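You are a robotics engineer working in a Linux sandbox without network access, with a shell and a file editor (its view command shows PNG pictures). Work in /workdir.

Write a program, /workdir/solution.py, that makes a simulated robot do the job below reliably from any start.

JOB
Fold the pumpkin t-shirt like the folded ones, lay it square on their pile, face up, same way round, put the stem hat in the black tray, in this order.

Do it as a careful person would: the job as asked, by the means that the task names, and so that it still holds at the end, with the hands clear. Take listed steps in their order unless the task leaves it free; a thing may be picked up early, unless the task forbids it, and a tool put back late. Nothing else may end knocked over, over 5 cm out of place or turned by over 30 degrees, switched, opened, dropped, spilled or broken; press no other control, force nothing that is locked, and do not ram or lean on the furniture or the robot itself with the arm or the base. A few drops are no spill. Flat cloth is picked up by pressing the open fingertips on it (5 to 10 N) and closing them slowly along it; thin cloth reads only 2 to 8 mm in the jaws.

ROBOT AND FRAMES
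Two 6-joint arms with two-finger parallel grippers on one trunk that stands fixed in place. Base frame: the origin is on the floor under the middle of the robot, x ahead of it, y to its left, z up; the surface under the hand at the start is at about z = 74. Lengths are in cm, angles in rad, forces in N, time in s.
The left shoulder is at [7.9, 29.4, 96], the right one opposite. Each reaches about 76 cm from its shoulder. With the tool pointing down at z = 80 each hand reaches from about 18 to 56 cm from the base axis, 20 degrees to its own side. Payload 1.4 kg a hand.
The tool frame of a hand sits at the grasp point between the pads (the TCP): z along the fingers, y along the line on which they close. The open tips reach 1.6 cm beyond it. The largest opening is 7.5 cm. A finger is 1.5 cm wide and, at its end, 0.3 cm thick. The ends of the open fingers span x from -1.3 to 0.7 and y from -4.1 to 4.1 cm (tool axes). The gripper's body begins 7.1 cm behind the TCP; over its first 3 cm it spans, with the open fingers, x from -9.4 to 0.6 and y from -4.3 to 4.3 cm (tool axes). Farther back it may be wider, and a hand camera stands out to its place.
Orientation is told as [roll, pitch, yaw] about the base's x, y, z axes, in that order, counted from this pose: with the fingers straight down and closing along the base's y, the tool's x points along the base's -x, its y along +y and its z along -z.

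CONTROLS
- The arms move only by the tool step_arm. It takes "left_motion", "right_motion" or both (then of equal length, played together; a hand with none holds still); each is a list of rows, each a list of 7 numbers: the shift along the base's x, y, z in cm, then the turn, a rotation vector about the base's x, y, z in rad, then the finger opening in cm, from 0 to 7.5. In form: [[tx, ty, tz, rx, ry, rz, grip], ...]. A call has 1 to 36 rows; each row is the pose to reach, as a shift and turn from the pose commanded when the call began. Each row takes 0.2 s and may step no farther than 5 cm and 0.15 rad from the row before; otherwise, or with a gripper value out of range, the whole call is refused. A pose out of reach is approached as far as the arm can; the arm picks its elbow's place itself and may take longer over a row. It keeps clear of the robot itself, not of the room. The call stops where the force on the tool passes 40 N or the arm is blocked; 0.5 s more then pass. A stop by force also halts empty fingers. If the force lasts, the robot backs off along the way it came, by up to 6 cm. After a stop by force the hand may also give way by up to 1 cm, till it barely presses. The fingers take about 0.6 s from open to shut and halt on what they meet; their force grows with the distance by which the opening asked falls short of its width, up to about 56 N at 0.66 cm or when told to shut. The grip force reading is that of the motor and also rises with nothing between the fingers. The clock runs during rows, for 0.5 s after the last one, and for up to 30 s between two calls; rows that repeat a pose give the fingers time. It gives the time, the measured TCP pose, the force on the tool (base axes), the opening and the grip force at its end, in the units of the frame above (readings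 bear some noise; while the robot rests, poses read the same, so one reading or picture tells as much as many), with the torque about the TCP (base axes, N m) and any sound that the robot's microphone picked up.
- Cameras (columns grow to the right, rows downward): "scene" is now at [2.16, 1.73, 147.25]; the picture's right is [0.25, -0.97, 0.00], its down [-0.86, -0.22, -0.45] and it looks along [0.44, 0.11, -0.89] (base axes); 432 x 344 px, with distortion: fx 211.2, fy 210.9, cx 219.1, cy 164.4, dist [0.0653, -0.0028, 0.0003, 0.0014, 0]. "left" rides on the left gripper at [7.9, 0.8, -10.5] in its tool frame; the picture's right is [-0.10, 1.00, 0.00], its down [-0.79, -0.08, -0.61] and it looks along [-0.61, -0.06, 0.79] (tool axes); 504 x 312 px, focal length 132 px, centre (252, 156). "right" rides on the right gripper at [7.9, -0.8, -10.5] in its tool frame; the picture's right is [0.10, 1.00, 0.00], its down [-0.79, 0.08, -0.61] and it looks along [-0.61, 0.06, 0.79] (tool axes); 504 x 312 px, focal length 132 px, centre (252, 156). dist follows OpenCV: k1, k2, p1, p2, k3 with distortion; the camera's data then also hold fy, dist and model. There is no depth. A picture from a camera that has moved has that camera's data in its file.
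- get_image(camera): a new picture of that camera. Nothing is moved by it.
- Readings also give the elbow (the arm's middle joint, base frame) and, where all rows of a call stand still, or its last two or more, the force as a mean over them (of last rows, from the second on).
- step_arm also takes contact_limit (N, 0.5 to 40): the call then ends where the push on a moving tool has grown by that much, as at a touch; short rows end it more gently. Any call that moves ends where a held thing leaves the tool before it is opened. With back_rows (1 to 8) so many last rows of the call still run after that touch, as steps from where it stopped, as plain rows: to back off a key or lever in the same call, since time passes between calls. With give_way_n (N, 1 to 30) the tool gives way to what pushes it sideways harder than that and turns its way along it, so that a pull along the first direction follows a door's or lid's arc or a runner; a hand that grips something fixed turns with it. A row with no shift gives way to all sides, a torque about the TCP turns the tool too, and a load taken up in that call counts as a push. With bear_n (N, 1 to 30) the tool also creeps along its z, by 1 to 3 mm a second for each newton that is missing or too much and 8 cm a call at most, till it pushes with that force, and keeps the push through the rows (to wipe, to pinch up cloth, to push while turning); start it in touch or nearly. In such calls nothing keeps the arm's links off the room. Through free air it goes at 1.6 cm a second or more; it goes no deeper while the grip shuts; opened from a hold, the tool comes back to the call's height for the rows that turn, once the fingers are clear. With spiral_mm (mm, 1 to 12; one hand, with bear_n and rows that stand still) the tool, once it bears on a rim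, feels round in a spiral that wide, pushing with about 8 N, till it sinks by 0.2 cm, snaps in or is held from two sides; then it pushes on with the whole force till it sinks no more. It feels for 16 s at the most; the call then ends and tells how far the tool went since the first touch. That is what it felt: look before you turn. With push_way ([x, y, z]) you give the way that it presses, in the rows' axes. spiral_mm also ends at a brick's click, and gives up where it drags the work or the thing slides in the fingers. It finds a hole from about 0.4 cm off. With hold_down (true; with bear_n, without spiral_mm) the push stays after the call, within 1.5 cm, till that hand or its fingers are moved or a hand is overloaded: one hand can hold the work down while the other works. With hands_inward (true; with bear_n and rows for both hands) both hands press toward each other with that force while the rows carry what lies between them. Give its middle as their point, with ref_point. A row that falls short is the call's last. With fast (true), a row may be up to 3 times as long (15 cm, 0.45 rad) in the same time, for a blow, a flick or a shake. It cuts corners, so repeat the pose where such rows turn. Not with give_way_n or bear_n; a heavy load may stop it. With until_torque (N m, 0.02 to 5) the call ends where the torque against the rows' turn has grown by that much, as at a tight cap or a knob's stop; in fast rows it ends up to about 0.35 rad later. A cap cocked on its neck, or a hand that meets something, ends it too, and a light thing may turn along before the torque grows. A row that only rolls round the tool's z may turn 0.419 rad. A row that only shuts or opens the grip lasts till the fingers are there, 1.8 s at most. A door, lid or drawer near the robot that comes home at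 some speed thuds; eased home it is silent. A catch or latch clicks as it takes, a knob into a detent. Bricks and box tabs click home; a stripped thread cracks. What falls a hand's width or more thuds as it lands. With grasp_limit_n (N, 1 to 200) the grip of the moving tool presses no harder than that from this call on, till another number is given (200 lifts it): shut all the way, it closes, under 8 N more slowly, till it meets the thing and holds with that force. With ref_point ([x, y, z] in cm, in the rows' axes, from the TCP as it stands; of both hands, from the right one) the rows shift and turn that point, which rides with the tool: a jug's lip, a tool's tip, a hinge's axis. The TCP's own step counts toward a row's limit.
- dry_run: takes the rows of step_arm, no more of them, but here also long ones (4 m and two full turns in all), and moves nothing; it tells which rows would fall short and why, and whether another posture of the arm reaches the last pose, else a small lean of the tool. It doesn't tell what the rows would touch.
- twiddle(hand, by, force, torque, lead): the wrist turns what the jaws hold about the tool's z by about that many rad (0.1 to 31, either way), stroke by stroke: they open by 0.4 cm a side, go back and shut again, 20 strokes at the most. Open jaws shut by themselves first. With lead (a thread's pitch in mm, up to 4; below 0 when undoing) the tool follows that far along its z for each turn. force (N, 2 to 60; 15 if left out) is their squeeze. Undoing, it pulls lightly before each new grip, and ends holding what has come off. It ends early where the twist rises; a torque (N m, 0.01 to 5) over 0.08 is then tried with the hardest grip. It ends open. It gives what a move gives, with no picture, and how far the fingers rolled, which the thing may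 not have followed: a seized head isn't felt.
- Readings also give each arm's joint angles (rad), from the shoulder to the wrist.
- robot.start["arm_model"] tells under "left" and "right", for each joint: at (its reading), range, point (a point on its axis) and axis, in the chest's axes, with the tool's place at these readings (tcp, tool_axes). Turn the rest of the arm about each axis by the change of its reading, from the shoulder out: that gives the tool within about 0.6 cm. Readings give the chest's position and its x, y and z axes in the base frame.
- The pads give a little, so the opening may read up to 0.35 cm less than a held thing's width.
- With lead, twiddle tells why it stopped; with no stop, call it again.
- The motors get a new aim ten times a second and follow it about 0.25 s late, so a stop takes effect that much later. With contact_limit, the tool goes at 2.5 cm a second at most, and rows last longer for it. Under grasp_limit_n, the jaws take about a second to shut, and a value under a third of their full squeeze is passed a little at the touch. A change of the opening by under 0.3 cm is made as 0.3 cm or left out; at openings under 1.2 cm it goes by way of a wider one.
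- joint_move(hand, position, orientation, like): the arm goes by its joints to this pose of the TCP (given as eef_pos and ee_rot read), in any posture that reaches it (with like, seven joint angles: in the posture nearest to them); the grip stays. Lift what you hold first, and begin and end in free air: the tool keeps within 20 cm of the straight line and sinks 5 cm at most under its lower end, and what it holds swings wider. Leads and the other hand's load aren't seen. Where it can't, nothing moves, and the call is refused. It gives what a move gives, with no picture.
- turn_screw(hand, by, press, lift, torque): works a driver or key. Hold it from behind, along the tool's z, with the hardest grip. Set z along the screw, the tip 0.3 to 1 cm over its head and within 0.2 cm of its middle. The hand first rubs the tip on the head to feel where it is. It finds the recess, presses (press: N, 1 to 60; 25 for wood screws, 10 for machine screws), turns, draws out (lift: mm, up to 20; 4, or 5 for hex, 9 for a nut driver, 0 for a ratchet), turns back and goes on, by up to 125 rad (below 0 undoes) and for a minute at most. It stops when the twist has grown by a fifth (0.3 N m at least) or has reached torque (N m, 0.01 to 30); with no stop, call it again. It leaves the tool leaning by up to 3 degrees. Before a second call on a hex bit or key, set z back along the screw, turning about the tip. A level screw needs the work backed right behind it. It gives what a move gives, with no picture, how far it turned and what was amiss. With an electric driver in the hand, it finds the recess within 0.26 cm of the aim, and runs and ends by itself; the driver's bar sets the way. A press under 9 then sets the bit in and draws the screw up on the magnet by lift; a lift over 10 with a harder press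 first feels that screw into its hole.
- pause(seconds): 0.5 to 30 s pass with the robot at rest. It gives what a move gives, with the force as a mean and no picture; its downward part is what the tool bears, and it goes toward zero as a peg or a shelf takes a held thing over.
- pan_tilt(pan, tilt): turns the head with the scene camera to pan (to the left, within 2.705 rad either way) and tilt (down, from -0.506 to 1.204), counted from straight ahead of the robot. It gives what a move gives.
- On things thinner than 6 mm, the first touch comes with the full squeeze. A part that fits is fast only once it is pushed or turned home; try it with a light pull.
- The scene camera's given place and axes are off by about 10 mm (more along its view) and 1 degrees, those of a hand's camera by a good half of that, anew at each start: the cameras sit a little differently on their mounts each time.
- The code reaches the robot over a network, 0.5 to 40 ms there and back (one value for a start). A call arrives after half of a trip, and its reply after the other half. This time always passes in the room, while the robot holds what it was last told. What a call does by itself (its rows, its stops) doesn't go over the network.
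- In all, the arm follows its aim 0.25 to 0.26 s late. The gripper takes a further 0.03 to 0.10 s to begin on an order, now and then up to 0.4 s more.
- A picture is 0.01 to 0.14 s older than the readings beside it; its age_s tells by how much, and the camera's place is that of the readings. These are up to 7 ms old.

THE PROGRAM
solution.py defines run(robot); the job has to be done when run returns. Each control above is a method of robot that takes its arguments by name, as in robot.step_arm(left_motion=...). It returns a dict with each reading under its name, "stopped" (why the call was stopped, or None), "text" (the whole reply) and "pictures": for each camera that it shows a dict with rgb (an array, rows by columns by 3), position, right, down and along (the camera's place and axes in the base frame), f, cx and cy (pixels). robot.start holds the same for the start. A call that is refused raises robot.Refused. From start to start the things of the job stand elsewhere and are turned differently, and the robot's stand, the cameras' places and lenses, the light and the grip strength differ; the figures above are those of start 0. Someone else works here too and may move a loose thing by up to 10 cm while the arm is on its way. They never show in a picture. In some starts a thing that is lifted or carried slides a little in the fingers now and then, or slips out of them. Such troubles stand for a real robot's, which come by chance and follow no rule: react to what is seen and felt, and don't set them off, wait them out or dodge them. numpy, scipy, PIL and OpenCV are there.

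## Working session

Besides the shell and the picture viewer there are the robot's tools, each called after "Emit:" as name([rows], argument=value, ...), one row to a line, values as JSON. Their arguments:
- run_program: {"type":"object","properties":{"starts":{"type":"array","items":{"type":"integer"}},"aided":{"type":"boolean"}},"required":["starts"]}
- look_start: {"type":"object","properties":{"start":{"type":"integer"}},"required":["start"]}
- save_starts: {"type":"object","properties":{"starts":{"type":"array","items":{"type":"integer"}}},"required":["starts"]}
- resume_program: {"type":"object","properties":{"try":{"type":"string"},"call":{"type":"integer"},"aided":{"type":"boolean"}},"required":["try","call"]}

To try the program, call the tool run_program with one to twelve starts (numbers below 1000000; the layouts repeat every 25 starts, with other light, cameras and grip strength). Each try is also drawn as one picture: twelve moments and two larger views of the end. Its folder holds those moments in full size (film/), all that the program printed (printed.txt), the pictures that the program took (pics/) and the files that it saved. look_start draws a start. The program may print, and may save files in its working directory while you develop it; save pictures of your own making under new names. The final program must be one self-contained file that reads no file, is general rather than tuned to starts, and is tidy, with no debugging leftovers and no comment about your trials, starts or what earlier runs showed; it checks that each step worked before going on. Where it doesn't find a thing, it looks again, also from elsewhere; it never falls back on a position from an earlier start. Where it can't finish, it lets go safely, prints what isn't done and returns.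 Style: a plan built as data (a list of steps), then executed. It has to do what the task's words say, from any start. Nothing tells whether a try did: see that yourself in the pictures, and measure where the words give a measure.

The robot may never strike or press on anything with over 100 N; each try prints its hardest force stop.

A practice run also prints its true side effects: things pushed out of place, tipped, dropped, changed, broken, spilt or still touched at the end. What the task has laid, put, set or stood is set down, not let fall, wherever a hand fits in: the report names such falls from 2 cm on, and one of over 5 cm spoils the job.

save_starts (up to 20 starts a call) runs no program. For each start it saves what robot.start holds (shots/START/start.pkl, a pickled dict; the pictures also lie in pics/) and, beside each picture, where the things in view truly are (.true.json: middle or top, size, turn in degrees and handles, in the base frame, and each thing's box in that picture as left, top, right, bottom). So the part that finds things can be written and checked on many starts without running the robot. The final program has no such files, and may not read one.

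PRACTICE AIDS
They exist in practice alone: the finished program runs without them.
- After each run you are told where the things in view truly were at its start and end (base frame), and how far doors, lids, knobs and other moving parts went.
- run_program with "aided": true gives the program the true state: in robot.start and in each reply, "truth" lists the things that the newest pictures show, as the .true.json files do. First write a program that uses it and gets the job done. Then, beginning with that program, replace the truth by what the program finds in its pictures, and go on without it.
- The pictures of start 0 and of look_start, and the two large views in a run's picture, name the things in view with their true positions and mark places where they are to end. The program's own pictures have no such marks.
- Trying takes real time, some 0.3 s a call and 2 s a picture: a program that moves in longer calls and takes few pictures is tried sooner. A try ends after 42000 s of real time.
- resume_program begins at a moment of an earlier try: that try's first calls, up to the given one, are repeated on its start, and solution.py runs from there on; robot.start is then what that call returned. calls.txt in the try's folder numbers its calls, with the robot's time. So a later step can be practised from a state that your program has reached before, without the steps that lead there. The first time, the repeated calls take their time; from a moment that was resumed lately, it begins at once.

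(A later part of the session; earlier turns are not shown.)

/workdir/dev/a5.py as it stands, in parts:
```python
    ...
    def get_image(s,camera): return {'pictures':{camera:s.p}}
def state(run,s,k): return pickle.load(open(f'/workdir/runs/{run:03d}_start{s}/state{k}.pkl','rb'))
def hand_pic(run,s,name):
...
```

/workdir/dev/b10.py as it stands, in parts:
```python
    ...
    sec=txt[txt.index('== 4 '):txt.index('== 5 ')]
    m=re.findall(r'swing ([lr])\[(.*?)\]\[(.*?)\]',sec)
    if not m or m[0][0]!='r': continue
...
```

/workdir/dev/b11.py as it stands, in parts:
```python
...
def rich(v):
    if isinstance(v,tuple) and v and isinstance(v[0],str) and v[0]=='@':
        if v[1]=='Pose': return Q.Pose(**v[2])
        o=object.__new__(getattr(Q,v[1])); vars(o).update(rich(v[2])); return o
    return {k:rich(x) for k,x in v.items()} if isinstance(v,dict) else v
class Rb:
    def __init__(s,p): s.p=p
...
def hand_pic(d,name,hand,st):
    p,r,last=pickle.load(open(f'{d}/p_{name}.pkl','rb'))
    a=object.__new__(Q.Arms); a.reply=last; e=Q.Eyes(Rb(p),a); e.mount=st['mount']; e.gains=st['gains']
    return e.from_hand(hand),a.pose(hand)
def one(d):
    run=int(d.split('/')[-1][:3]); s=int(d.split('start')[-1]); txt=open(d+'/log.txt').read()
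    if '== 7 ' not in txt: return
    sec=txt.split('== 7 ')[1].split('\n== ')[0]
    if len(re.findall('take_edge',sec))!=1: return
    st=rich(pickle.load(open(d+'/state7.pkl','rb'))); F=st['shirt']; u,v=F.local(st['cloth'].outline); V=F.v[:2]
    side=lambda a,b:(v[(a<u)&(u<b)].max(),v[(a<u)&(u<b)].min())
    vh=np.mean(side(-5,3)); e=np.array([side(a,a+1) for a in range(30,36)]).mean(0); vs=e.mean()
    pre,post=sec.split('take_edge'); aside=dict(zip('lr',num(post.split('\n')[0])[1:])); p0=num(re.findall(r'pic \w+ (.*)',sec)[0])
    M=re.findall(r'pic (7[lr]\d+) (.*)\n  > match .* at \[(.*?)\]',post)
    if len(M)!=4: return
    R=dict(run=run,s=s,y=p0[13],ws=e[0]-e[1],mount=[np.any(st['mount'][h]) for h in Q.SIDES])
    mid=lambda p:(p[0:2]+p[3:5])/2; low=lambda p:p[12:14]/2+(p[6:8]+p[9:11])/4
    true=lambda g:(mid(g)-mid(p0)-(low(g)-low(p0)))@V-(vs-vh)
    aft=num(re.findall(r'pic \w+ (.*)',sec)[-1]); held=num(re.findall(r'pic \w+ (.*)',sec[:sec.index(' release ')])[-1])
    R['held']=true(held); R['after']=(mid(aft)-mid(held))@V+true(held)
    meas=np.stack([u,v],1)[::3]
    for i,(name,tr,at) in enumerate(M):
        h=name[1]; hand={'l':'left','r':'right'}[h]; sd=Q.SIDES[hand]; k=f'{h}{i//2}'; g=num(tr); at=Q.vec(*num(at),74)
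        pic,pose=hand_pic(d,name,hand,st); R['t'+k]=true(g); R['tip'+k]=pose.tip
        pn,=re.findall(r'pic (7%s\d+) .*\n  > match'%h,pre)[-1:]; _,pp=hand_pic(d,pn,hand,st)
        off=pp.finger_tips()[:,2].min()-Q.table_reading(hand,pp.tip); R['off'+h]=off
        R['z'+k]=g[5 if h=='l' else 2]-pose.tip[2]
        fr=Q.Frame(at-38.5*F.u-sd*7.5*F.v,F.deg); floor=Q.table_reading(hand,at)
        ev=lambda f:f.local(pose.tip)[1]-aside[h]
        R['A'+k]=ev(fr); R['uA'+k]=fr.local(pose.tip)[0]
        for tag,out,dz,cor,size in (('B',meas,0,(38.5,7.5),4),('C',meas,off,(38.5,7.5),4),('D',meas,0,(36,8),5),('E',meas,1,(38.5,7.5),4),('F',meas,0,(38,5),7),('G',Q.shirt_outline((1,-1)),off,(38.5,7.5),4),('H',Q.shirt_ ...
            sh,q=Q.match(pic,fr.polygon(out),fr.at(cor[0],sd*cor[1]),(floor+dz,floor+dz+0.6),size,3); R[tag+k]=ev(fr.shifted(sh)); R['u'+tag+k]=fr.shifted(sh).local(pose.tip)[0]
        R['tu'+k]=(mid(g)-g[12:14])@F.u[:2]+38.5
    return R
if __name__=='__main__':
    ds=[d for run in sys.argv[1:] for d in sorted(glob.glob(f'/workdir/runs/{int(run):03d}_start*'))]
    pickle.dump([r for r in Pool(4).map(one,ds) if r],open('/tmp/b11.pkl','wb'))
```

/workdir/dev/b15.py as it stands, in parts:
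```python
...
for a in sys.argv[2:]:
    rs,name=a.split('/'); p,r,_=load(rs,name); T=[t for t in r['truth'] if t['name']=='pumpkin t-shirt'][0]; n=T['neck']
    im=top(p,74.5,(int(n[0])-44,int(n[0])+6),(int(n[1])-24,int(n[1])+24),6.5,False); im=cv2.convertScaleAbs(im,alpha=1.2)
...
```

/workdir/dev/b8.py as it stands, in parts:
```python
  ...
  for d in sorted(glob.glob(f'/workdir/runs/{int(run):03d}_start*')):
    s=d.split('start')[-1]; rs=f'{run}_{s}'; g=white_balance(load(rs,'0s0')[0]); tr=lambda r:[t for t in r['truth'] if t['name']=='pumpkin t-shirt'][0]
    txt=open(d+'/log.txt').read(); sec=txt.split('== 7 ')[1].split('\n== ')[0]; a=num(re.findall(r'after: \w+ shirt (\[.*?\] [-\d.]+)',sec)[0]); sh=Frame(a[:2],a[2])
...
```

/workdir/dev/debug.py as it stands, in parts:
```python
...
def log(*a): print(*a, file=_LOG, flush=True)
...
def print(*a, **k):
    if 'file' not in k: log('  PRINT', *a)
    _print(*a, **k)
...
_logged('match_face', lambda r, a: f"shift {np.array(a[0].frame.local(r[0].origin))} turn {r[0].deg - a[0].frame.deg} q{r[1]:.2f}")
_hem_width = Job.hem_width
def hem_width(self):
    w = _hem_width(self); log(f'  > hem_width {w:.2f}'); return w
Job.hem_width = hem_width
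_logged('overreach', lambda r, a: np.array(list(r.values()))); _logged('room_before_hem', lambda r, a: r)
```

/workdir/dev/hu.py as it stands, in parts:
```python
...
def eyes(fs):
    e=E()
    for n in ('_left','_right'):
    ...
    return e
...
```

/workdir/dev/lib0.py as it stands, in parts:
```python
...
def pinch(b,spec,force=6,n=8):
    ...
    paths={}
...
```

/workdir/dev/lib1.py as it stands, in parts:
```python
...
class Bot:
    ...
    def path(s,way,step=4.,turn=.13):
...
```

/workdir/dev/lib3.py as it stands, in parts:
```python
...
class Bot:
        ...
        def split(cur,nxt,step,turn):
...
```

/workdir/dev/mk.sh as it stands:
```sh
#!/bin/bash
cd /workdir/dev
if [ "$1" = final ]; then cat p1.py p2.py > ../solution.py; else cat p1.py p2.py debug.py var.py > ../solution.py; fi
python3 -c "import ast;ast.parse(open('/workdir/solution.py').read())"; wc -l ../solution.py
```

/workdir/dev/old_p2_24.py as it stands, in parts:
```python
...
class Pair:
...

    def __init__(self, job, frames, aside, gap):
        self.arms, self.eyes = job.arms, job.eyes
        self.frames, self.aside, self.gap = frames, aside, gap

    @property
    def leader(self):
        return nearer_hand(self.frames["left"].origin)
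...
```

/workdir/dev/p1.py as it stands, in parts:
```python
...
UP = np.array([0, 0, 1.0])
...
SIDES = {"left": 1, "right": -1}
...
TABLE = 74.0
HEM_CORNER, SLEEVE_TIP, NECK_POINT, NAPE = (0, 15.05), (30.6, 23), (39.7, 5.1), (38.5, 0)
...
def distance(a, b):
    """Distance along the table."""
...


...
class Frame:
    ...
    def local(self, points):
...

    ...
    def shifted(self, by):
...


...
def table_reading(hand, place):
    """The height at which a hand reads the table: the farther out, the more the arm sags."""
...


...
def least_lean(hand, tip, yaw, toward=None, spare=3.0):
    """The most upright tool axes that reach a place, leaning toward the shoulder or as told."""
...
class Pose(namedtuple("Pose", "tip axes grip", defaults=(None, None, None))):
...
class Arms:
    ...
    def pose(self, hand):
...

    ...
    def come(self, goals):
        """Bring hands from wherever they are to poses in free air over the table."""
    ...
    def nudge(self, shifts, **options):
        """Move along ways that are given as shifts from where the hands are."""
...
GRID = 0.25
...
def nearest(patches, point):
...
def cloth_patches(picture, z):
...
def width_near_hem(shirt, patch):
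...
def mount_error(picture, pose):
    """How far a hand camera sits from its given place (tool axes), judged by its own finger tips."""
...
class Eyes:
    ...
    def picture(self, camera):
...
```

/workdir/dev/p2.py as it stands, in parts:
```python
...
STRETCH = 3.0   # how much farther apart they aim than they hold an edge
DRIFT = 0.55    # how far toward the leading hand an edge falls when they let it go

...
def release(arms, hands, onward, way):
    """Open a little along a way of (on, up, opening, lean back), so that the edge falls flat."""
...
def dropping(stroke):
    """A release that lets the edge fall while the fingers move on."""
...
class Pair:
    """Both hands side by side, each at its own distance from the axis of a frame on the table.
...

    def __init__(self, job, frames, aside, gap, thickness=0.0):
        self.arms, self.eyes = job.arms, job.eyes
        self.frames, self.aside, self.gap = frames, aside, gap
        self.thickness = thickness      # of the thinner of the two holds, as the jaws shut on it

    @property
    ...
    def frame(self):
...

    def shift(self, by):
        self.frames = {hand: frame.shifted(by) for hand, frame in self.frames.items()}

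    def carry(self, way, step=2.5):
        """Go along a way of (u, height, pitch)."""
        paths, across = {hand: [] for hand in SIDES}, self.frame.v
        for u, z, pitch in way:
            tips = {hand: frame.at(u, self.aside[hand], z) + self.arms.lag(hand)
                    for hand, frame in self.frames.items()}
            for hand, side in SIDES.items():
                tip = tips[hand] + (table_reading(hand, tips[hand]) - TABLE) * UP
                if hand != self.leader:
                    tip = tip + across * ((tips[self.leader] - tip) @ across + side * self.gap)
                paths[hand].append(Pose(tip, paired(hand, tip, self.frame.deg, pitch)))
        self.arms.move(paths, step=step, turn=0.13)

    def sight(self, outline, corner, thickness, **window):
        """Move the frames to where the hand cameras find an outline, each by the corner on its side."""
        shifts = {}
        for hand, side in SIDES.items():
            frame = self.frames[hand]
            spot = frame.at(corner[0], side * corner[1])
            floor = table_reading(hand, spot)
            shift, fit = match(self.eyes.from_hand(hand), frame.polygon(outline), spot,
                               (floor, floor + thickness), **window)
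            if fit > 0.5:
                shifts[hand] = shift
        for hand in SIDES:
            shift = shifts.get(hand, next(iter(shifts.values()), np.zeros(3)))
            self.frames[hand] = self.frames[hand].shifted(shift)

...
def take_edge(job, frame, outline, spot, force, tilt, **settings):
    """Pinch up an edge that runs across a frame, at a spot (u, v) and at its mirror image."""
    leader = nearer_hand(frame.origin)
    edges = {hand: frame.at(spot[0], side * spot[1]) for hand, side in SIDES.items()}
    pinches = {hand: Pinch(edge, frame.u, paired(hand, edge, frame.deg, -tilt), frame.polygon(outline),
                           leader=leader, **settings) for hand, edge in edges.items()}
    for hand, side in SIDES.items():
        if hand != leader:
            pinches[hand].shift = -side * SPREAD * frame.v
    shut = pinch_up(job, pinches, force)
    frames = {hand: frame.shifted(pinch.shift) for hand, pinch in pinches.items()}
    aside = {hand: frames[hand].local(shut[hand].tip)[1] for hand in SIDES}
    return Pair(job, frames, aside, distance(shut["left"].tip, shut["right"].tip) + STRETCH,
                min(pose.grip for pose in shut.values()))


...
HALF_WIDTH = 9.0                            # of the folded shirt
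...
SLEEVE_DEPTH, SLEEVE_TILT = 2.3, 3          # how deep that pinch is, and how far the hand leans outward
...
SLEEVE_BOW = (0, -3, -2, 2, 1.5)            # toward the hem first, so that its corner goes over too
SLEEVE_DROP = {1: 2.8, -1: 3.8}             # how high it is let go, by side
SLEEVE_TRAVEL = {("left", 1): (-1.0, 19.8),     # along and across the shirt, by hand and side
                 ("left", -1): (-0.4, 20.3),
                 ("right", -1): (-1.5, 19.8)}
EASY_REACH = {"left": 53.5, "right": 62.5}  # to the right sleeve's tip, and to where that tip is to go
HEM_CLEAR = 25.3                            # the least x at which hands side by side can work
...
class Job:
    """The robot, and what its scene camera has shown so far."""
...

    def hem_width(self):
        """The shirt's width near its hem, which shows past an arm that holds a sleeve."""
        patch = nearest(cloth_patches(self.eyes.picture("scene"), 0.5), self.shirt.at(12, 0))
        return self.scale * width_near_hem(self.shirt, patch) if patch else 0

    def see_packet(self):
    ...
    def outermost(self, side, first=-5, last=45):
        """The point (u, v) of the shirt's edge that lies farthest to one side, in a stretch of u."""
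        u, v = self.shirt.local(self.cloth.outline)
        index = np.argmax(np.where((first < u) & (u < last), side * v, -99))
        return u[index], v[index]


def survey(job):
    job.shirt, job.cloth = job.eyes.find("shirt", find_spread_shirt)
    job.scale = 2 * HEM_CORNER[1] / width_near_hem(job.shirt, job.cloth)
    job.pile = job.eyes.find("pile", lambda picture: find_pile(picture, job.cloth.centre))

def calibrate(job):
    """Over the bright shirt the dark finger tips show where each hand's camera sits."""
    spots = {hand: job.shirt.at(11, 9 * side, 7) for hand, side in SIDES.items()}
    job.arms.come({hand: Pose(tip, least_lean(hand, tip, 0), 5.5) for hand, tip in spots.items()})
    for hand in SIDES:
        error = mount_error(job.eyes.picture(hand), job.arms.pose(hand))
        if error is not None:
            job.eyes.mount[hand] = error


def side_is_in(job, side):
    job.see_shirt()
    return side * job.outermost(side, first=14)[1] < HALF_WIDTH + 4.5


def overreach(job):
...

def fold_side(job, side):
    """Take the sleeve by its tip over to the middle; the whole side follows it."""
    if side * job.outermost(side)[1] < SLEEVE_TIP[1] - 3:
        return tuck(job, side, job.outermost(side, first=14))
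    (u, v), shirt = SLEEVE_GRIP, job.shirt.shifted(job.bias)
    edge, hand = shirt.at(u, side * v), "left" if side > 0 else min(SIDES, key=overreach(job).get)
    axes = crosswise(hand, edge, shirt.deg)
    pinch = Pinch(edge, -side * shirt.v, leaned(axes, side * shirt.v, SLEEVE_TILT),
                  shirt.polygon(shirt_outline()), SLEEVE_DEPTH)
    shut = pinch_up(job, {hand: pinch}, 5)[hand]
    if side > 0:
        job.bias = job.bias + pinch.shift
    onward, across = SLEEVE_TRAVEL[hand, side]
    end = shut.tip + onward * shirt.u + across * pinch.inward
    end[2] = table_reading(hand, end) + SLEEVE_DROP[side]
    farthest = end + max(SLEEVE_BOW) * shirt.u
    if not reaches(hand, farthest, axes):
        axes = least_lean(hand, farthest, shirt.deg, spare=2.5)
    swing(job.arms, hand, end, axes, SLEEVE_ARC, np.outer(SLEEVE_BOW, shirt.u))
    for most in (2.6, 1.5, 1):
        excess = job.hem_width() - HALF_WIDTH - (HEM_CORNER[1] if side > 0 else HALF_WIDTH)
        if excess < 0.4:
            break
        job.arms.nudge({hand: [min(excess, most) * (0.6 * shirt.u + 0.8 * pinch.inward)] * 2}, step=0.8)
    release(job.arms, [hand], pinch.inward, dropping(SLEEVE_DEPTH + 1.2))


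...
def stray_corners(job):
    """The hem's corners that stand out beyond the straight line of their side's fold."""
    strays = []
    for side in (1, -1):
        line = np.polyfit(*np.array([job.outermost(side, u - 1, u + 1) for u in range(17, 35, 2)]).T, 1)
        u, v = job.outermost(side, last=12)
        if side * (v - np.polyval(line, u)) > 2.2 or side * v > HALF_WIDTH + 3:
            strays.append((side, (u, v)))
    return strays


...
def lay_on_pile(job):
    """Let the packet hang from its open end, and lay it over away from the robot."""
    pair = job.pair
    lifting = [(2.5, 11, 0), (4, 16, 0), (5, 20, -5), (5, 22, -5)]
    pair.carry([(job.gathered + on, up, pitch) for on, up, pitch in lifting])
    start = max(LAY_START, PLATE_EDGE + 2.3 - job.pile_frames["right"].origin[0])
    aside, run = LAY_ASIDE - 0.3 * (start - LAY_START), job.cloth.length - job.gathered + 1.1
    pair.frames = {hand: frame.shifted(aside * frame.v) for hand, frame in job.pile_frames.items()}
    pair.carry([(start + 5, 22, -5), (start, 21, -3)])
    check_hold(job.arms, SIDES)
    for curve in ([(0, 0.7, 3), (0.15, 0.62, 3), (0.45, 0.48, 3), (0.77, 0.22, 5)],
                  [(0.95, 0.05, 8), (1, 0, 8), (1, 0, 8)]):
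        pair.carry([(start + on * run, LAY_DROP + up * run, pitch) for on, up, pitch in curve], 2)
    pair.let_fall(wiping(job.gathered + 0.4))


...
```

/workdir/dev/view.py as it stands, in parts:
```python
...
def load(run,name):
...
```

View /workdir/v/o.png

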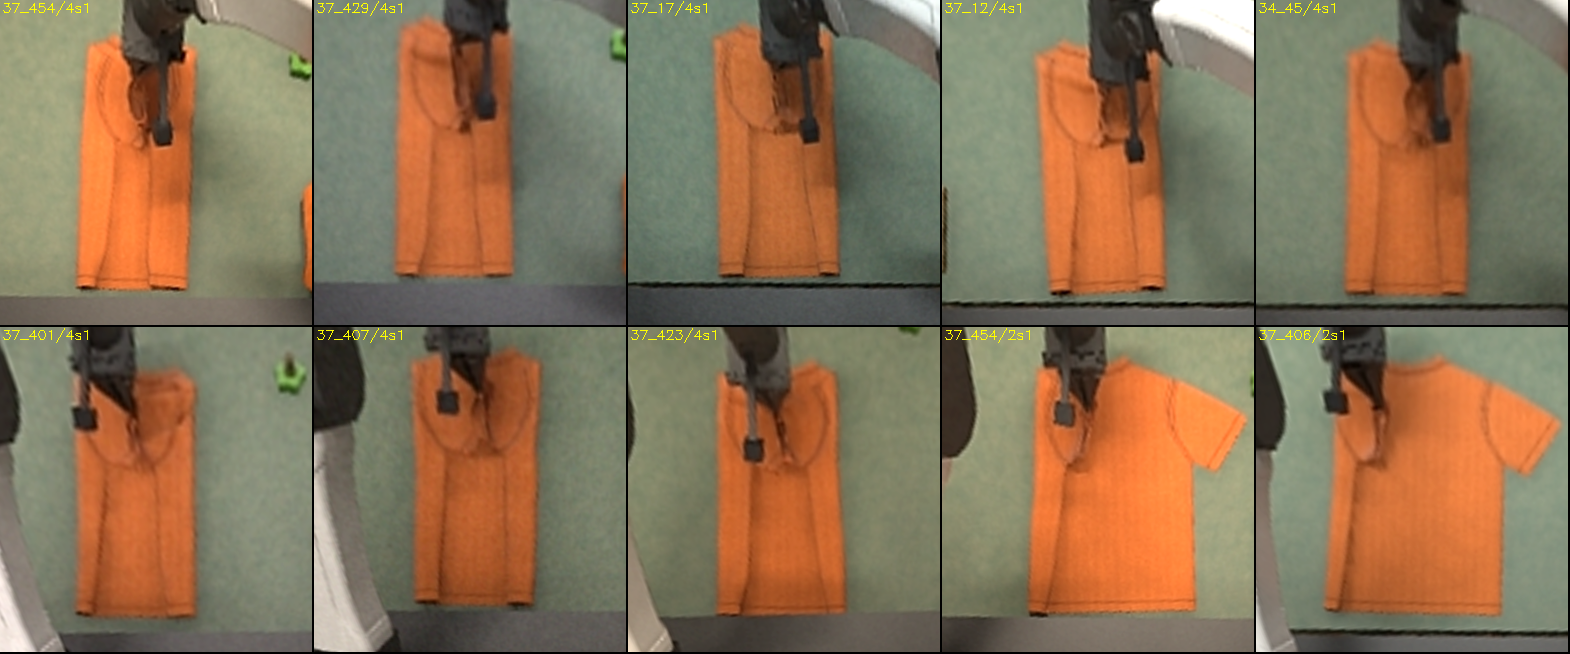

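```bash
cd /workdir/dev; cat > b16.py <<'EOF'
# widths along the shirt while the sleeve is held, against the final ones
from b11 import *
np.set_printoptions(precision=1,suppress=True,linewidth=220)
def prof(d,name,st,F,side):
    p,r,_=pickle.load(open(f'{d}/p_{name}.pkl','rb')); p={**p,'rgb':(p['rgb']*st['gains']['scene']).astype('f4')}
    patch=Q.nearest(Q.cloth_patches(p,.5),F.at(12,0)); u,v=F.local(patch.outline)
    edge=lambda s,a,b:(s*v[(a<u)&(u<b)]).max() if ((a<u)&(u<b)).any() else np.nan
    us=np.arange(3,21.); line=np.polyfit(us,[edge(-side,a-.5,a+.5) for a in us],1)
    at=np.arange(4,37,4.)
    opp=np.polyval(line,at) if side>0 else np.array([edge(-side,a-1,a+1) for a in at])
    return st['scale']*(np.array([edge(side,a-1,a+1) for a in at])+opp+.25)-(24.05 if side>0 else 18),st['scale']*(np.array([edge(side,a-1,a+1) for a in at])+np.polyval(line,at)+.25)-(24.05 if side>0 else 18)
A={2:[],4:[]}
for run in sys.argv[1:]:
  for d in sorted(glob.glob(f'/workdir/runs/{int(run):03d}_start*')):
    s=int(d.split('start')[-1]); txt=open(d+'/log.txt').read()
    p,r,_=load(f'{run}_{s}','7s0'); T=[t for t in r['truth'] if t['name']=='pumpkin t-shirt'][0]; C=np.array(T['corners'])[:,:2]; C=C[np.argsort(C[:,0])]; n=np.array(T['neck'])[:2]
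    u=C[2:].mean(0)-C[:2].mean(0); u/=np.linalg.norm(u); h=sorted((C[2:]-n)@np.array([-u[1],u[0]]))
    for k,side in ((2,1),(4,-1)):
        sec=txt[txt.index(f'== {k} '):txt.index(f'== {k+1} ')]; st=rich(pickle.load(open(d+f'/state{k}.pkl','rb')))
        names=re.findall(r'pic (\ds\d+) .*\n  > hem_width',sec); F=st['shirt']; hand=re.findall(r'swing ([lr])',sec)[0]
        a,b,c=[prof(d,x,st,F,side)[0] for x in (names[0],names[-1],f'S{k}')]
        sh=h[1] if side>0 else -h[0]; A[k].append((s,hand,a,b,c,sh))
for k in A:
    print('step',k,'u=',np.arange(4,37,4))
    for s,hand,a,b,c,sh in A[k][-24:]: print('%3d'%s,hand,a[[0,1,3,5,6,7]],b[[0,1,3,5,6,7]],c,'%.1f'%sh)
    for i in (2,3,4): print(np.nanmean([x[i] for x in A[k]],0),np.nanstd([x[i] for x in A[k]],0))
    D=np.array([x[4]-x[3] for x in A[k]]); print('final-held',np.nanmedian(D,0),np.nanstd(D,0))
    S=np.array([x[5] for x in A[k]]); B=np.array([x[3] for x in A[k]]); ok=S>7
    print('corr with shoulder',np.array([np.corrcoef(np.nan_to_num(B[ok,i]),S[ok])[0,1] for i in range(9)])*10)
pickle.dump(A,open('/tmp/b16.pkl','wb'))
EOF
python3 b16.py 32 34 37
```

```text
step 2 u= [ 4  8 12 16 20 24 28 32 36]
 37 l [1.7 1.7 1.4 1.4 1.4 1.4] [-0.1 -0.1  0.2  0.7  0.9  0.9] [0.4 0.4 0.7 0.4 0.7 0.9 1.2 1.2 1.2] 9.8
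 38 l [1.7 1.5 1.2 0.7 0.7 0.5] [0.5 0.5 0.2 0.2 0.5 0.5] [0.7 0.7 0.7 0.5 0.5 0.5 0.5 0.5 0.5] 8.7
 39 l [ 0.3  0.2  0.2  0.2  0.1 -0.2] [ 0.3  0.2  0.2  0.2  0.1 -0.2] [ 0.3  0.2  0.3  0.2  0.1  0.2  0.1 -0.1 -0.2] 7.7
 40 l [ 0.3  0.3  0.3  0.1 -0.2 -0.2] [ 0.3  0.3  0.3  0.1 -0.2 -0.2] [0.6 0.3 0.3 0.3 0.3 0.1 0.1 0.1 0.1] 8.6
 41 l [0.5 0.4 0.5 0.9 1.2 1.3] [0.3 0.4 0.5 0.9 1.2 1.3] [0.6 0.6 0.5 0.6 0.6 0.9 1.2 1.2 1.3] 9.6
 42 l [0.8 0.8 0.6 0.9 1.1 0.8] [0.1 0.3 0.4 0.4 0.6 0.8] [0.6 0.5 0.4 0.4 0.5 0.7 0.9 0.8 0.9] 9.5
 43 l [0.9 0.6 0.6 0.5 0.5 0.5] [0.4 0.3 0.4 0.4 0.3 0.4] [0.1 0.3 0.2 0.2 0.1 0.1 0.2 0.4 0.4] 8.6
 44 l [2.1 2.1 1.8 1.8 1.8 0.3] [0.3 0.3 0.3 0.6 1.1 1.3] [0.8 0.5 0.6 0.6 0.8 0.8 1.3 1.3 1.6] 9.7
 45 l [ 0.3  0.3  0.1  0.1 -0.1 -0.1] [ 0.3  0.3  0.1  0.1 -0.1 -0.1] [0.5 0.5 0.4 0.1 0.2 0.2 0.2 0.2 0. ] 8.8
 46 l [3.2 2.9 2.7 2.6 2.8 2.9] [0.  0.2 0.3 0.9 1.3 1.8] [0.7 0.7 0.6 0.8 1.2 1.4 1.5 2.  2.1] 10.9
 47 l [0.7 0.4 0.4 0.4 0.7 0.7] [0.4 0.4 0.4 0.4 0.7 0.7] [0.4 0.4 0.4 0.2 0.4 0.4 0.4 0.7 0.7] 8.8
 48 l [1.2 1.  0.7 0.7 1.  0.9] [0.5 0.5 0.3 0.5 0.7 0.7] [0.5 0.5 0.5 0.3 0.3 0.5 0.7 0.7 0.7] 9.6
 12 l [1.7 1.6 1.2 0.8 0.5 0.2] [-0.3 -0.4 -0.   0.1  0.2  0.4] [0.2 0.4 0.3 0.2 0.4 0.3 0.5 0.5 0.6] 8.8
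 17 l [0.2 0.4 0.2 0.6 0.7 0.4] [0.2 0.4 0.2 0.6 0.7 0.4] [0.2 0.4 0.3 0.2 0.4 0.6 0.7 0.6 0.8] 9.4
 19 l [2.9 2.5 2.  1.7 1.6 1.7] [-0.6 -0.5  0.   0.5  0.6 -1.8] [0.2 0.3 0.4 0.5 0.4 0.5 0.8 0.9 0.8] 8.8
 21 l [2.2 1.9 1.7 2.  1.9 1.8] [-0.1  0.1  0.2  0.9  1.3  1.6] [0.4 0.6 0.5 0.5 0.9 1.1 1.3 1.7 1.9] 10.5
401 l [3.1 2.9 2.4 2.2 2.  2.1] [0.3 0.4 0.2 0.7 0.8 0.9] [0.6 0.4 0.6 0.4 0.6 0.9 1.  1.2 1.3] 9.9
404 l [ 0.5  0.4  0.2  0.2  0.1 -0.1] [ 0.5  0.4  0.1  0.1 -0.  -0.1] [ 0.3  0.1  0.3  0.2  0.  -0.1  0.1 -0.1 -0.2] 8.6
406 l [2.9 2.8 2.4 2.1 1.9 1.3] [0.2 0.3 0.2 0.6 0.9 1.3] [0.7 0.5 0.4 0.4 0.8 0.9 1.2 1.3 1.6] 9.8
407 l [1.9 1.5 1.4 1.5 1.7 1.7] [0.1 0.1 0.2 0.6 1.  1.2] [0.4 0.6 0.5 0.4 0.4 0.8 1.  1.2 1.1] 9.7
419 l [2.7 2.5 1.8 1.6 1.7 1.2] [0.4 0.4 0.3 0.6 0.9 1. ] [0.7 0.5 0.5 0.6 0.6 0.9 1.  1.2 1.3] 9.8
423 l [0.5 0.5 0.6 0.5 0.7 0.9] [0.3 0.5 0.3 0.4 0.6 0.7] [0.6 0.5 0.4 0.6 0.5 0.4 0.6 0.7 0.6] 8.7
429 l [2.1 1.8 1.4 0.7 0.9 0.8] [ 0.4  0.1  0.2 -0.   0.2  0.3] [0.5 0.4 0.5 0.4 0.3 0.2 0.1 0.2 0.1] 8.4
454 l [ 1.7  1.4  1.   0.3  0.2 -0.1] [ 0.5  0.4  0.2  0.1 -0.3 -0.1] [ 0.5  0.4  0.3  0.2  0.2  0.1 -0.  -0.1 -0.2] 8.5
[1.4 1.3 1.1 1.  0.9 0.9 0.9 0.7 0.5] [1.  0.9 0.8 0.8 0.8 0.7 0.8 0.9 1. ]
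[0.2 0.2 0.3 0.2 0.2 0.4 0.5 0.5 0.3] [0.3 0.2 0.2 0.2 0.3 0.3 0.6 0.8 1. ]
[0.5 0.4 0.4 0.4 0.4 0.5 0.6 0.7 0.7] [0.2 0.2 0.2 0.2 0.4 0.5 0.6 0.6 0.7]
final-held [0.3 0.2 0.2 0.2 0.2 0.1 0.  0.  0.2] [0.3 0.2 0.2 0.2 0.2 0.2 0.2 0.5 0.7]
corr with shoulder [-2.3 -0.1  1.   3.5  6.1  8.5  8.5  7.6  7.2]
step 4 u= [ 4  8 12 16 20 24 28 32 36]
 37 l [0.1 0.6 0.9 0.9 1.6 1.6] [0.1 0.6 0.9 0.9 1.6 1.6] [0.1 0.6 0.9 0.9 0.9 1.1 1.6 1.6 1.8] 9.3
 38 r [-0.1 -0.1 -0.1 -0.1  0.1  0.4] [-0.1 -0.1 -0.1 -0.1  0.1  0.4] [-0.1  0.1  0.1  0.1  0.1  0.1  0.1  0.4  0.6] 9.5
 39 r [-0.9 -0.7 -0.5 -0.7 -0.5 -0.5] [-0.9 -0.7 -0.5 -0.7 -0.5 -0.5] [-0.7 -0.7 -0.5 -0.5 -0.5 -0.7 -0.2 -0.2 -0.2] 8.8
 40 l [ 0.8  0.5  0.5  0.  -0.2  0. ] [ 0.3  0.  -0.2 -0.5 -0.2 -0.5] [ 0.8  0.8  0.8  0.5  0.3  0.   0.   0.  -0.2] 8.5
 41 r [2.1 2.1 1.7 1.3 1.4 1.2] [-0.4 -0.1 -0.   0.2  0.7  0.8] [-0.1 -0.   0.1  0.2  0.2  0.3  0.7  0.8  1.3] 8.8
 42 r [1.1 1.  0.8 0.5 0.3 0.6] [-0.4 -0.2 -0.4 -0.4  0.1  0.3] [-0.2 -0.2 -0.2 -0.2  0.  -0.2  0.3  0.6  0.8] 8.8
 43 l [1.8 1.9 1.6 1.1 1.1 1.1] [-0.4 -0.1  0.4  0.1  0.4 -2. ] [0.4 0.7 0.8 0.6 0.6 0.4 0.6 0.9 1.1] 9.7
 44 l [1.2 1.2 1.5 1.4 1.6 1.8] [-0.1 -0.   0.3  0.7  1.2  1.5] [0.2 0.3 0.6 0.8 1.  1.1 1.2 1.8 1.9] 9.6
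 45 r [0.9 0.9 0.7 0.4 0.4 0.7] [-0.1  0.2  0.2 -0.1  0.2  0.4] [0.4 0.7 0.4 0.7 0.4 0.2 0.4 0.7 0.7] 9.6
 46 l [1.6 1.8 1.8 1.6 1.8 1.6] [-0.1  0.4  0.6  0.5  0.6  0.1] [0.1 0.4 0.8 0.6 0.7 0.6 0.8 0.6 0.8] 5.3
 47 r [-0.3 -0.3 -0.1  0.2  0.4  0.9] [-0.3 -0.3 -0.1  0.2  0.4  0.9] [-0.2 -0.1  0.2  0.2  0.4  0.2  0.4  0.9  0.9] 9.7
 48 l [1.4 1.1 0.9 0.6 0.6 0.6] [ 0.1  0.1 -0.1 -0.1  0.1  0.4] [0.6 0.6 0.9 0.6 0.4 0.4 0.6 0.6 0.6] 8.7
 12 r [0.3 0.5 0.6 0.6 0.6 0.7] [0.3 0.5 0.6 0.6 0.6 0.7] [0.3 0.6 0.9 0.7 0.7 0.6 0.7 1.1 1.3] 9.7
 17 r [0.8 0.8 0.8 0.3 0.5 0.7] [-0.3 -0.3 -0.3 -0.3  0.3  0.3] [0.3 0.3 0.3 0.3 0.3 0.  0.3 0.8 0.7] 8.7
 19 l [1.9 1.9 1.8 1.  1.2 1.1] [0.3 0.6 0.9 0.3 0.6 0.9] [0.6 0.6 0.8 0.9 0.8 0.4 0.6 0.9 0.8] 8.8
 21 l [2.3 2.4 2.2 2.  2.  2.3] [-0.  -0.   0.   0.7  1.   1.5] [0.2 0.3 0.5 0.8 1.  1.  1.3 1.7 2. ] 9.3
401 l [ 0.5  0.3 -0.2  0.   0.3 -1.8] [ 0.5  0.3 -0.2  0.   0.3 -1.8] [0.5 0.3 0.3 0.  0.  0.  0.3 0.3 0.5] 5.3
404 r [-0.6 -0.6 -0.6 -1.1 -1.1 -0.9] [-0.6 -0.6 -0.6 -1.1 -1.1 -0.9] [-0.6 -0.6 -0.6 -0.6 -0.6 -0.9 -1.1 -0.9 -1.6] 5.2
406 l [0.9 1.1 1.1 1.4 1.6 1.9] [-0.1 -0.1  0.4  0.6  1.1  1.6] [0.4 0.6 0.9 0.9 1.1 1.1 1.4 1.9 2.1] 9.7
407 l [0.5 0.7 0.9 0.7 1.4 1.4] [-0.   0.2  0.5  0.7  1.1  1.4] [0.7 0.7 0.9 0.9 0.7 0.9 0.9 1.4 1.7] 9.5
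419 l [1.2 1.1 1.3 1.3 1.8 2.2] [0.1 0.1 0.4 0.7 1.3 1.4] [0.9 0.6 0.7 1.  1.  1.1 1.6 1.7 1.8] 9.5
423 l [1.8 1.8 1.1 0.6 0.8 0.8] [-0.2 -0.2 -0.4 -0.4  0.1  0.1] [0.6 0.6 0.6 0.6 0.3 0.1 0.3 0.6 0.3] 8.8
429 r [ 0.2 -0.1 -0.3 -0.6 -0.8 -0.6] [ 0.2 -0.1 -0.3 -0.6 -0.8 -0.6] [ 0.2 -0.3 -0.3 -0.3 -0.3 -0.6 -0.6 -0.6 -0.8] 7.8
454 r [-0.7 -0.7 -0.7 -1.  -1.  -1. ] [-0.7 -0.7 -0.7 -1.  -1.  -1. ] [-0.7 -0.7 -0.5 -0.7 -1.  -1.  -0.7 -0.7 -1. ] 7.7
[0.7 0.7 0.7 0.7 0.6 0.4 0.6 0.6 0.1] [1.  1.  0.9 0.9 0.9 0.9 1.  1.1 2.4]
[-0.2 -0.1 -0.  -0.   0.  -0.   0.2  0.3  0.4] [0.5 0.5 0.5 0.6 0.6 0.7 0.8 1.1 1.1]
[0.1 0.1 0.3 0.3 0.2 0.1 0.4 0.6 0.6] [0.6 0.6 0.6 0.7 0.7 0.7 0.8 0.9 1.1]
final-held [0.2 0.2 0.3 0.2 0.2 0.2 0.2 0.2 0.2] [0.4 0.4 0.4 0.3 0.3 0.2 0.1 0.6 0.4]
corr with shoulder [4.2 4.9 5.8 6.5 7.2 7.5 7.7 6.  7.2]
```

```bash
cd /workdir/dev; cp p1.py old_p1_37.py; cp p2.py old_p2_37.py; python3 - <<'EOF'
import re
s=open('p2.py').read()
def rep(a,b):
    global s
    assert s.count(a)==1,(s.count(a),a); s=s.replace(a,b)

# --- cross fold: the table's height as felt at the pinch
rep("DRIFT = 0.55    # how far toward the leading hand an edge falls when they let it go",
    "DRIFT = 0.3     # how far toward the leading hand an edge ends up from where they see it")
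rep('''    def __init__(self, job, frames, aside, gap, thickness=0.0):
        self.arms, self.eyes = job.arms, job.eyes
        self.frames, self.aside, self.gap = frames, aside, gap
        self.thickness = thickness      # of the thinner of the two holds, as the jaws shut on it
''','''    def __init__(self, job, frames, aside, gap):
        self.arms, self.eyes = job.arms, job.eyes
        self.frames, self.aside, self.gap = frames, aside, gap
        self.thickness = 0.0                    # of the thinner of the two holds, as the jaws shut on it
        self.felt = dict.fromkeys(SIDES, 0.0)   # how much higher than expected each has felt the table
''')
rep('''    def shift(self, by):
        self.frames =''','''    def floor(self, hand, place):
        return table_reading(hand, place) + self.felt[hand]

    def shift(self, by):
        self.frames =''')
rep("tip = tips[hand] + (table_reading(hand, tips[hand]) - TABLE) * UP","tip = tips[hand] + (self.floor(hand, tips[hand]) - TABLE) * UP")
rep("            floor = table_reading(hand, spot)\n            shift, fit","            floor = self.floor(hand, spot)\n            shift, fit")
rep('''    return Pair(job, frames, aside, distance(shut["left"].tip, shut["right"].tip) + STRETCH,
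                min(pose.grip for pose in shut.values()))
''','''    pair = Pair(job, frames, aside, distance(shut["left"].tip, shut["right"].tip) + STRETCH)
    pair.thickness = min(pose.grip for pose in shut.values())
    pair.felt = {hand: pinch.floor - table_reading(hand, pinch.edge) for hand, pinch in pinches.items()}
    return pair
''')
rep('''    pair = job.pair
    lifting = [(2.5, 11, 0), (4, 16, 0), (5, 20, -5), (5, 22, -5)]
    pair.carry([(job.gathered + on, up, pitch) for on, up, pitch in lifting])
''','''    lifting = [(2.5, 11, 0), (4, 16, 0), (5, 20, -5), (5, 22, -5)]
    job.pair.carry([(job.gathered + on, up, pitch) for on, up, pitch in lifting])
''')
rep('''    pair.frames = {hand: frame.shifted(aside * frame.v) for hand, frame in job.pile_frames.items()}
''','''    frames = {hand: frame.shifted(aside * frame.v) for hand, frame in job.pile_frames.items()}
    pair = Pair(job, frames, job.pair.aside, job.pair.gap)
''')

# --- calibration from several poses
rep('''    """Over the bright shirt the dark finger tips show where each hand's camera sits."""
    spots = {hand: job.shirt.at(11, 9 * side, 7) for hand, side in SIDES.items()}
    job.arms.come({hand: Pose(tip, least_lean(hand, tip, 0), 5.5) for hand, tip in spots.items()})
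    for hand in SIDES:
        error = mount_error(job.eyes.picture(hand), job.arms.pose(hand))
        if error is not None:
            job.eyes.mount[hand] = error
''','''    """Over the bright shirt the dark finger tips show where each hand's camera sits.

    A hand's own shadow can hide them, so it is judged in several poses.
    """
    errors = {hand: [] for hand in SIDES}
    for u, height, axes in ((11, 18, least_lean), (17, 12, paired), (11, 7, least_lean)):
        spots = {hand: job.shirt.at(u, 9.5 * side, height) for hand, side in SIDES.items()}
        job.arms.come({hand: Pose(tip, axes(hand, tip, 0), 5.5) for hand, tip in spots.items()})
        for hand in SIDES:
            error = mount_error(job.eyes.picture(hand), job.arms.pose(hand))
            if error is not None:
                errors[hand].append(error)
                job.eyes.mount[hand] = np.median(errors[hand], axis=0)
''')

# --- side folds steered at hem and chest
rep('''SLEEVE_DROP = {1: 2.8, -1: 3.8}             # how high it is let go, by side
SLEEVE_TRAVEL = {("left", 1): (-1.0, 19.8),     # along and across the shirt, by hand and side
                 ("left", -1): (-0.4, 20.3),
                 ("right", -1): (-1.5, 19.8)}
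''','''SLEEVE_TRAVEL = {("left", 1): (-0.5, 19.6, 2.8),    # along, across and up, by hand and side:
                 ("left", -1): (0.0, 19.3, 3.8),    # a little short, for a fold cannot be pushed back
                 ("right", -1): (-1.1, 18.0, 3.0)}
FOLD_LINE = np.array([(6.5, 8.7), (28, 9.2)])   # narrower at the hem, which is to hide under the chest
''')
rep('''    def hem_width(self):
        """The shirt's width near its hem, which shows past an arm that holds a sleeve."""
        patch = nearest(cloth_patches(self.eyes.picture("scene"), 0.5), self.shirt.at(12, 0))
        return self.scale * width_near_hem(self.shirt, patch) if patch else 0
''','''    def fold_excess(self, side):
        """How far outside its line a fold lies, at the hem and at the chest, while its sleeve is held."""
        patches = cloth_patches(self.eyes.picture("scene"), 0.5)
        self.cloth = nearest(patches, self.shirt.at(12, 0)) or self.cloth
        other_edge = self.edge_line(-side, range(5, 21, 2))
        u, v = np.transpose([self.outermost(side, u - 2, u + 2) for u in FOLD_LINE[:, 0]])
        widths = self.scale * (side * (v - np.polyval(other_edge, u)) + GRID / 2)
        return widths - FOLD_LINE[:, 1] - (HEM_CORNER[1] if side > 0 else FOLD_LINE[:, 1])
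''')
rep('''        return u[index], v[index]

''','''        return u[index], v[index]

    def edge_line(self, side, stations):
        """The straight line v(u) that one side's edge follows."""
        return np.polyfit(*np.transpose([self.outermost(side, u - 1, u + 1) for u in stations]), 1)

''')
rep("        line = np.polyfit(*np.array([job.outermost(side, u - 1, u + 1) for u in range(17, 35, 2)]).T, 1)\n","        line = job.edge_line(side, range(17, 35, 2))\n")
rep('''    onward, across = SLEEVE_TRAVEL[hand, side]
''','''    onward, across, up = SLEEVE_TRAVEL[hand, side]
''')
rep("table_reading(hand, end) + SLEEVE_DROP[side]","table_reading(hand, end) + up")
rep('''    for most in (2.6, 1.5, 1):
        excess = job.hem_width() - HALF_WIDTH - (HEM_CORNER[1] if side > 0 else HALF_WIDTH)
        if excess < 0.4:
            break
        job.arms.nudge({hand: [min(excess, most) * (0.6 * shirt.u + 0.8 * pinch.inward)] * 2}, step=0.8)
    release(job.arms, [hand], pinch.inward, dropping(SLEEVE_DEPTH + 1.2))
''','''    draw_in(job, hand, side)
    release(job.arms, [hand], pinch.inward, dropping(SLEEVE_DEPTH + 1.2))
''')
rep('''def fold_side(job, side):
''','''def draw_in(job, hand, side):
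    """Bring a fold to its line: it follows the held sleeve half way across, and turns as that goes along."""
    for most in (3.2, 2.2, 1.2):
        hem, chest = np.maximum(job.fold_excess(side), 0)
        if max(hem, chest) < 0.35:
            return
        shift = max(hem - chest, -0.3 * chest) * job.shirt.u - 2 * chest * side * job.shirt.v
        job.arms.nudge({hand: [shift * min(1, most / np.linalg.norm(shift))] * 2}, step=0.8)


def fold_side(job, side):
''')
open('p2.py','w').write(s)
s=open('debug.py').read()
rep('''_hem_width = Job.hem_width
def hem_width(self):
    w = _hem_width(self); log(f'  > hem_width {w:.2f}'); return w
Job.hem_width = hem_width
''','''_fold_excess = Job.fold_excess
def fold_excess(self, side):
    w = _fold_excess(self, side); log(f'  > hem_width {w[0]:.2f} {w[1]:.2f}'); return w
Job.fold_excess = fold_excess
''')
open('debug.py','w').write(s)
EOF
cat p1.py p2.py > /tmp/sol.py; cat > b17.py <<'EOF'
from b11 import *
sys.path.insert(0,'/tmp'); import sol as S
np.set_printoptions(precision=2,suppress=True,linewidth=220)
B=pickle.load(open('/tmp/b16.pkl','rb')); A={2:[],4:[]}
for run in sys.argv[1:]:
  for d in sorted(glob.glob(f'/workdir/runs/{int(run):03d}_start*')):
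    s=int(d.split('start')[-1]); txt=open(d+'/log.txt').read()
    for k,side in ((2,1),(4,-1)):
        sec=txt[txt.index(f'== {k} '):txt.index(f'== {k+1} ')]; st=rich(pickle.load(open(d+f'/state{k}.pkl','rb')))
        for name,w in re.findall(r'pic (\ds\d+) .*\n  > hem_width (.*)',sec)[-1:]:
            p=pickle.load(open(f'{d}/p_{name}.pkl','rb'))[0]
            j=object.__new__(S.Job); vars(j).update(st); j.eyes=S.Eyes(Rb(p),None); j.eyes.gains=st['gains']
            e=j.fold_excess(side)+S.FOLD_LINE[:,1]*(1 if side>0 else 2)-(9 if side>0 else 18)
            b=[x for x in B[k] if x[0]==s][0]
            A[k].append([s,e[0]-(float(w)-(24.05 if k==2 else 18)),e[1]-b[3][6],e[0]-b[4][1],e[1]-b[4][6]])
for k in A:
    a=np.array(A[k]); print(k,a[:,1:].mean(0),a[:,1:].std(0),a[:,1:].min(0),a[:,1:].max(0))
EOF
python3 b17.py 32 34 37
```

```text
2 [-0.01 -0.09 -0.28 -0.17] [0.09 0.1  0.26 0.16] [-0.19 -0.27 -0.89 -0.52] [0.17 0.16 0.26 0.25]
4 [ 0.01 -0.24 -0.36 -0.37] [0.1  0.28 0.38 0.32] [-0.18 -0.6  -0.97 -0.93] [0.16 0.68 1.06 0.68]
```

```bash
cd /workdir/dev; python3 - <<'EOF'
s=open('p2.py').read()
def rep(a,b):
    global s
    assert s.count(a)==1,(s.count(a),a); s=s.replace(a,b)
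rep('''    for u, height, axes in ((11, 18, least_lean), (17, 12, paired), (11, 7, least_lean)):
        spots = {hand: job.shirt.at(u, 9.5 * side, height)''','''    for height, axes in ((18, least_lean), (5, paired), (8, least_lean)):
        spots = {hand: job.shirt.at(11, 9.5 * side, height)''')
rep("[(6.5, 8.7), (28, 9.2)]","[(6.5, 8.6), (28, 9.1)]")
open('p2.py','w').write(s)
EOF
cat > var.py <<'EOF'
_centre = Pair.centre
def centre(self):
    a = self.frame.origin.copy(); _centre(self); log('  > centre', round((self.frame.origin - a) @ self.frame.v, 2), 'felt', np.array(list(self.felt.values())))
Pair.centre = centre
EOF
./mk.sh; cat fake.py | head -70; python3 fake.py 8 10 2>&1 | tail -20
```

```text
1510 ../solution.py
# offline smoke test: an ideal robot that returns saved pictures
import sys,pickle,glob,json,os,numpy as np,runpy
from scipy.spatial.transform import Rotation as Rot
from view import load
def things(n): return json.load(open(glob.glob(f'/workdir/shots/{n}/pics/*scene.true.json')[0]))['things']
def centre(n,name): return np.array([t for t in things(n) if t['name']==name][0]['centre'])*[1,1,0]
class Fake:
    class Refused(Exception): pass
    def __init__(s,n):
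        s.start=pickle.load(open(f'/workdir/shots/0/start.pkl','rb')); s.s=dict(s.start); s.s['stopped']=None; s.s['text']=''; s.phase=0; s.n=n
    def step_arm(s,**kw):
        s.s=dict(s.s); n=None
        for h in ('left','right'):
            m=kw.get(h+'_motion')
            if m is None: continue
            m=np.array(m); assert len(m)<=36 and n in (None,len(m)); n=len(m)
            full=np.vstack([np.zeros(7),m]); st=np.linalg.norm(np.diff(full[:,:3],axis=0),axis=1).max(); r=Rot.from_rotvec(full[:,3:6]); tr=(r[1:]*r[:-1].inv()).magnitude().max()
            assert st<=5 and tr<=.15 and m[:,6].min()>=0 and m[:,6].max()<=7.5,(st,tr)
            s.s[h+'_eef_pos']=np.array(s.s[h+'_eef_pos'])+m[-1,:3]; s.s[h+'_ee_rot']=list((Rot.from_rotvec(m[-1,3:6])*Rot.from_euler('xyz',s.s[h+'_ee_rot'])).as_euler('xyz'))
            s.s[h+'_opening']=round(max(.8,m[-1,6]),2)
            if 'bear_n' in kw: s.s[h+'_eef_pos'][2]=75.8
        s.s['time_s']+=.2*n+.5; return s.s
    def get_image(s,camera):
        if camera!='scene': return s.s
        p=[s.start['pictures']['scene'],None,load('15_0','B')[0],load('15_0','P')[0],load('15_0','X')[0],load('15_0','T')[0],load('19_0','Y')[0],load('19_0','Y')[0]][s.phase]
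        if p is None: p=dict(s.start['pictures']['scene'])
        d=centre(s.n,'pumpkin t-shirt')-centre(0,'pumpkin t-shirt'); d[0]*=s.phase<3
        return {**s.s,'pictures':{'scene':{**p,'position':p['position']+d}}}
    def pan_tilt(s,**k): return s.s
    def pause(s,**k): return s.s
os.makedirs('/tmp/f',exist_ok=True); os.chdir('/tmp/f')
for n in sys.argv[1:]:
    os.environ['START']=n; g=runpy.run_path('/workdir/solution.py'); G=g['run'].__globals__; r=Fake(int(n)%25)
    G['match']=lambda *a,**k:(np.zeros(3),1.); G['mount_error']=lambda *a:np.zeros(3); G['white_balance']=lambda p:np.array([1.05,1.22,1.27]); ft=G['find_tray']; G['find_tray']=lambda p,*a: None if a else ft(p)
    fh=G['find_hat']; G['find_hat']=lambda p,near,close=False: near if close else (near if r.phase==7 else fh(p,near))
    G['Pinch'].left_behind=lambda s,p:False; G['match_face']=lambda a,b:(a.frame.shifted(np.array([1.5,0,0])),.9)
    def stepper(st,phase):
        def act(job): job.bias=np.array([1.3,.5,0]); st.act(job); r.phase=phase; job.see_shirt() if phase==3 else job.see_packet() if phase==5 else 0
        return st._replace(act=act)
    P=G['PLAN']
    for i,st in enumerate(P):
        for key,ph in (('left side',1),('right side',2),('pull the hem',3),('hem up',4),('round',5),('lay it',6),('hat',7)):
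            if key in st.name: P[i]=stepper(st,ph)
        if 'left side' in st.name: P[i]=P[i]._replace(done=lambda job,d=st.done:d(job) or r.phase>=1)
    if 'D' in G: G['D'].resume=None
    g['run'](r); print(n,'t',round(r.s['time_s']))
8 t 282
10 t 281
```

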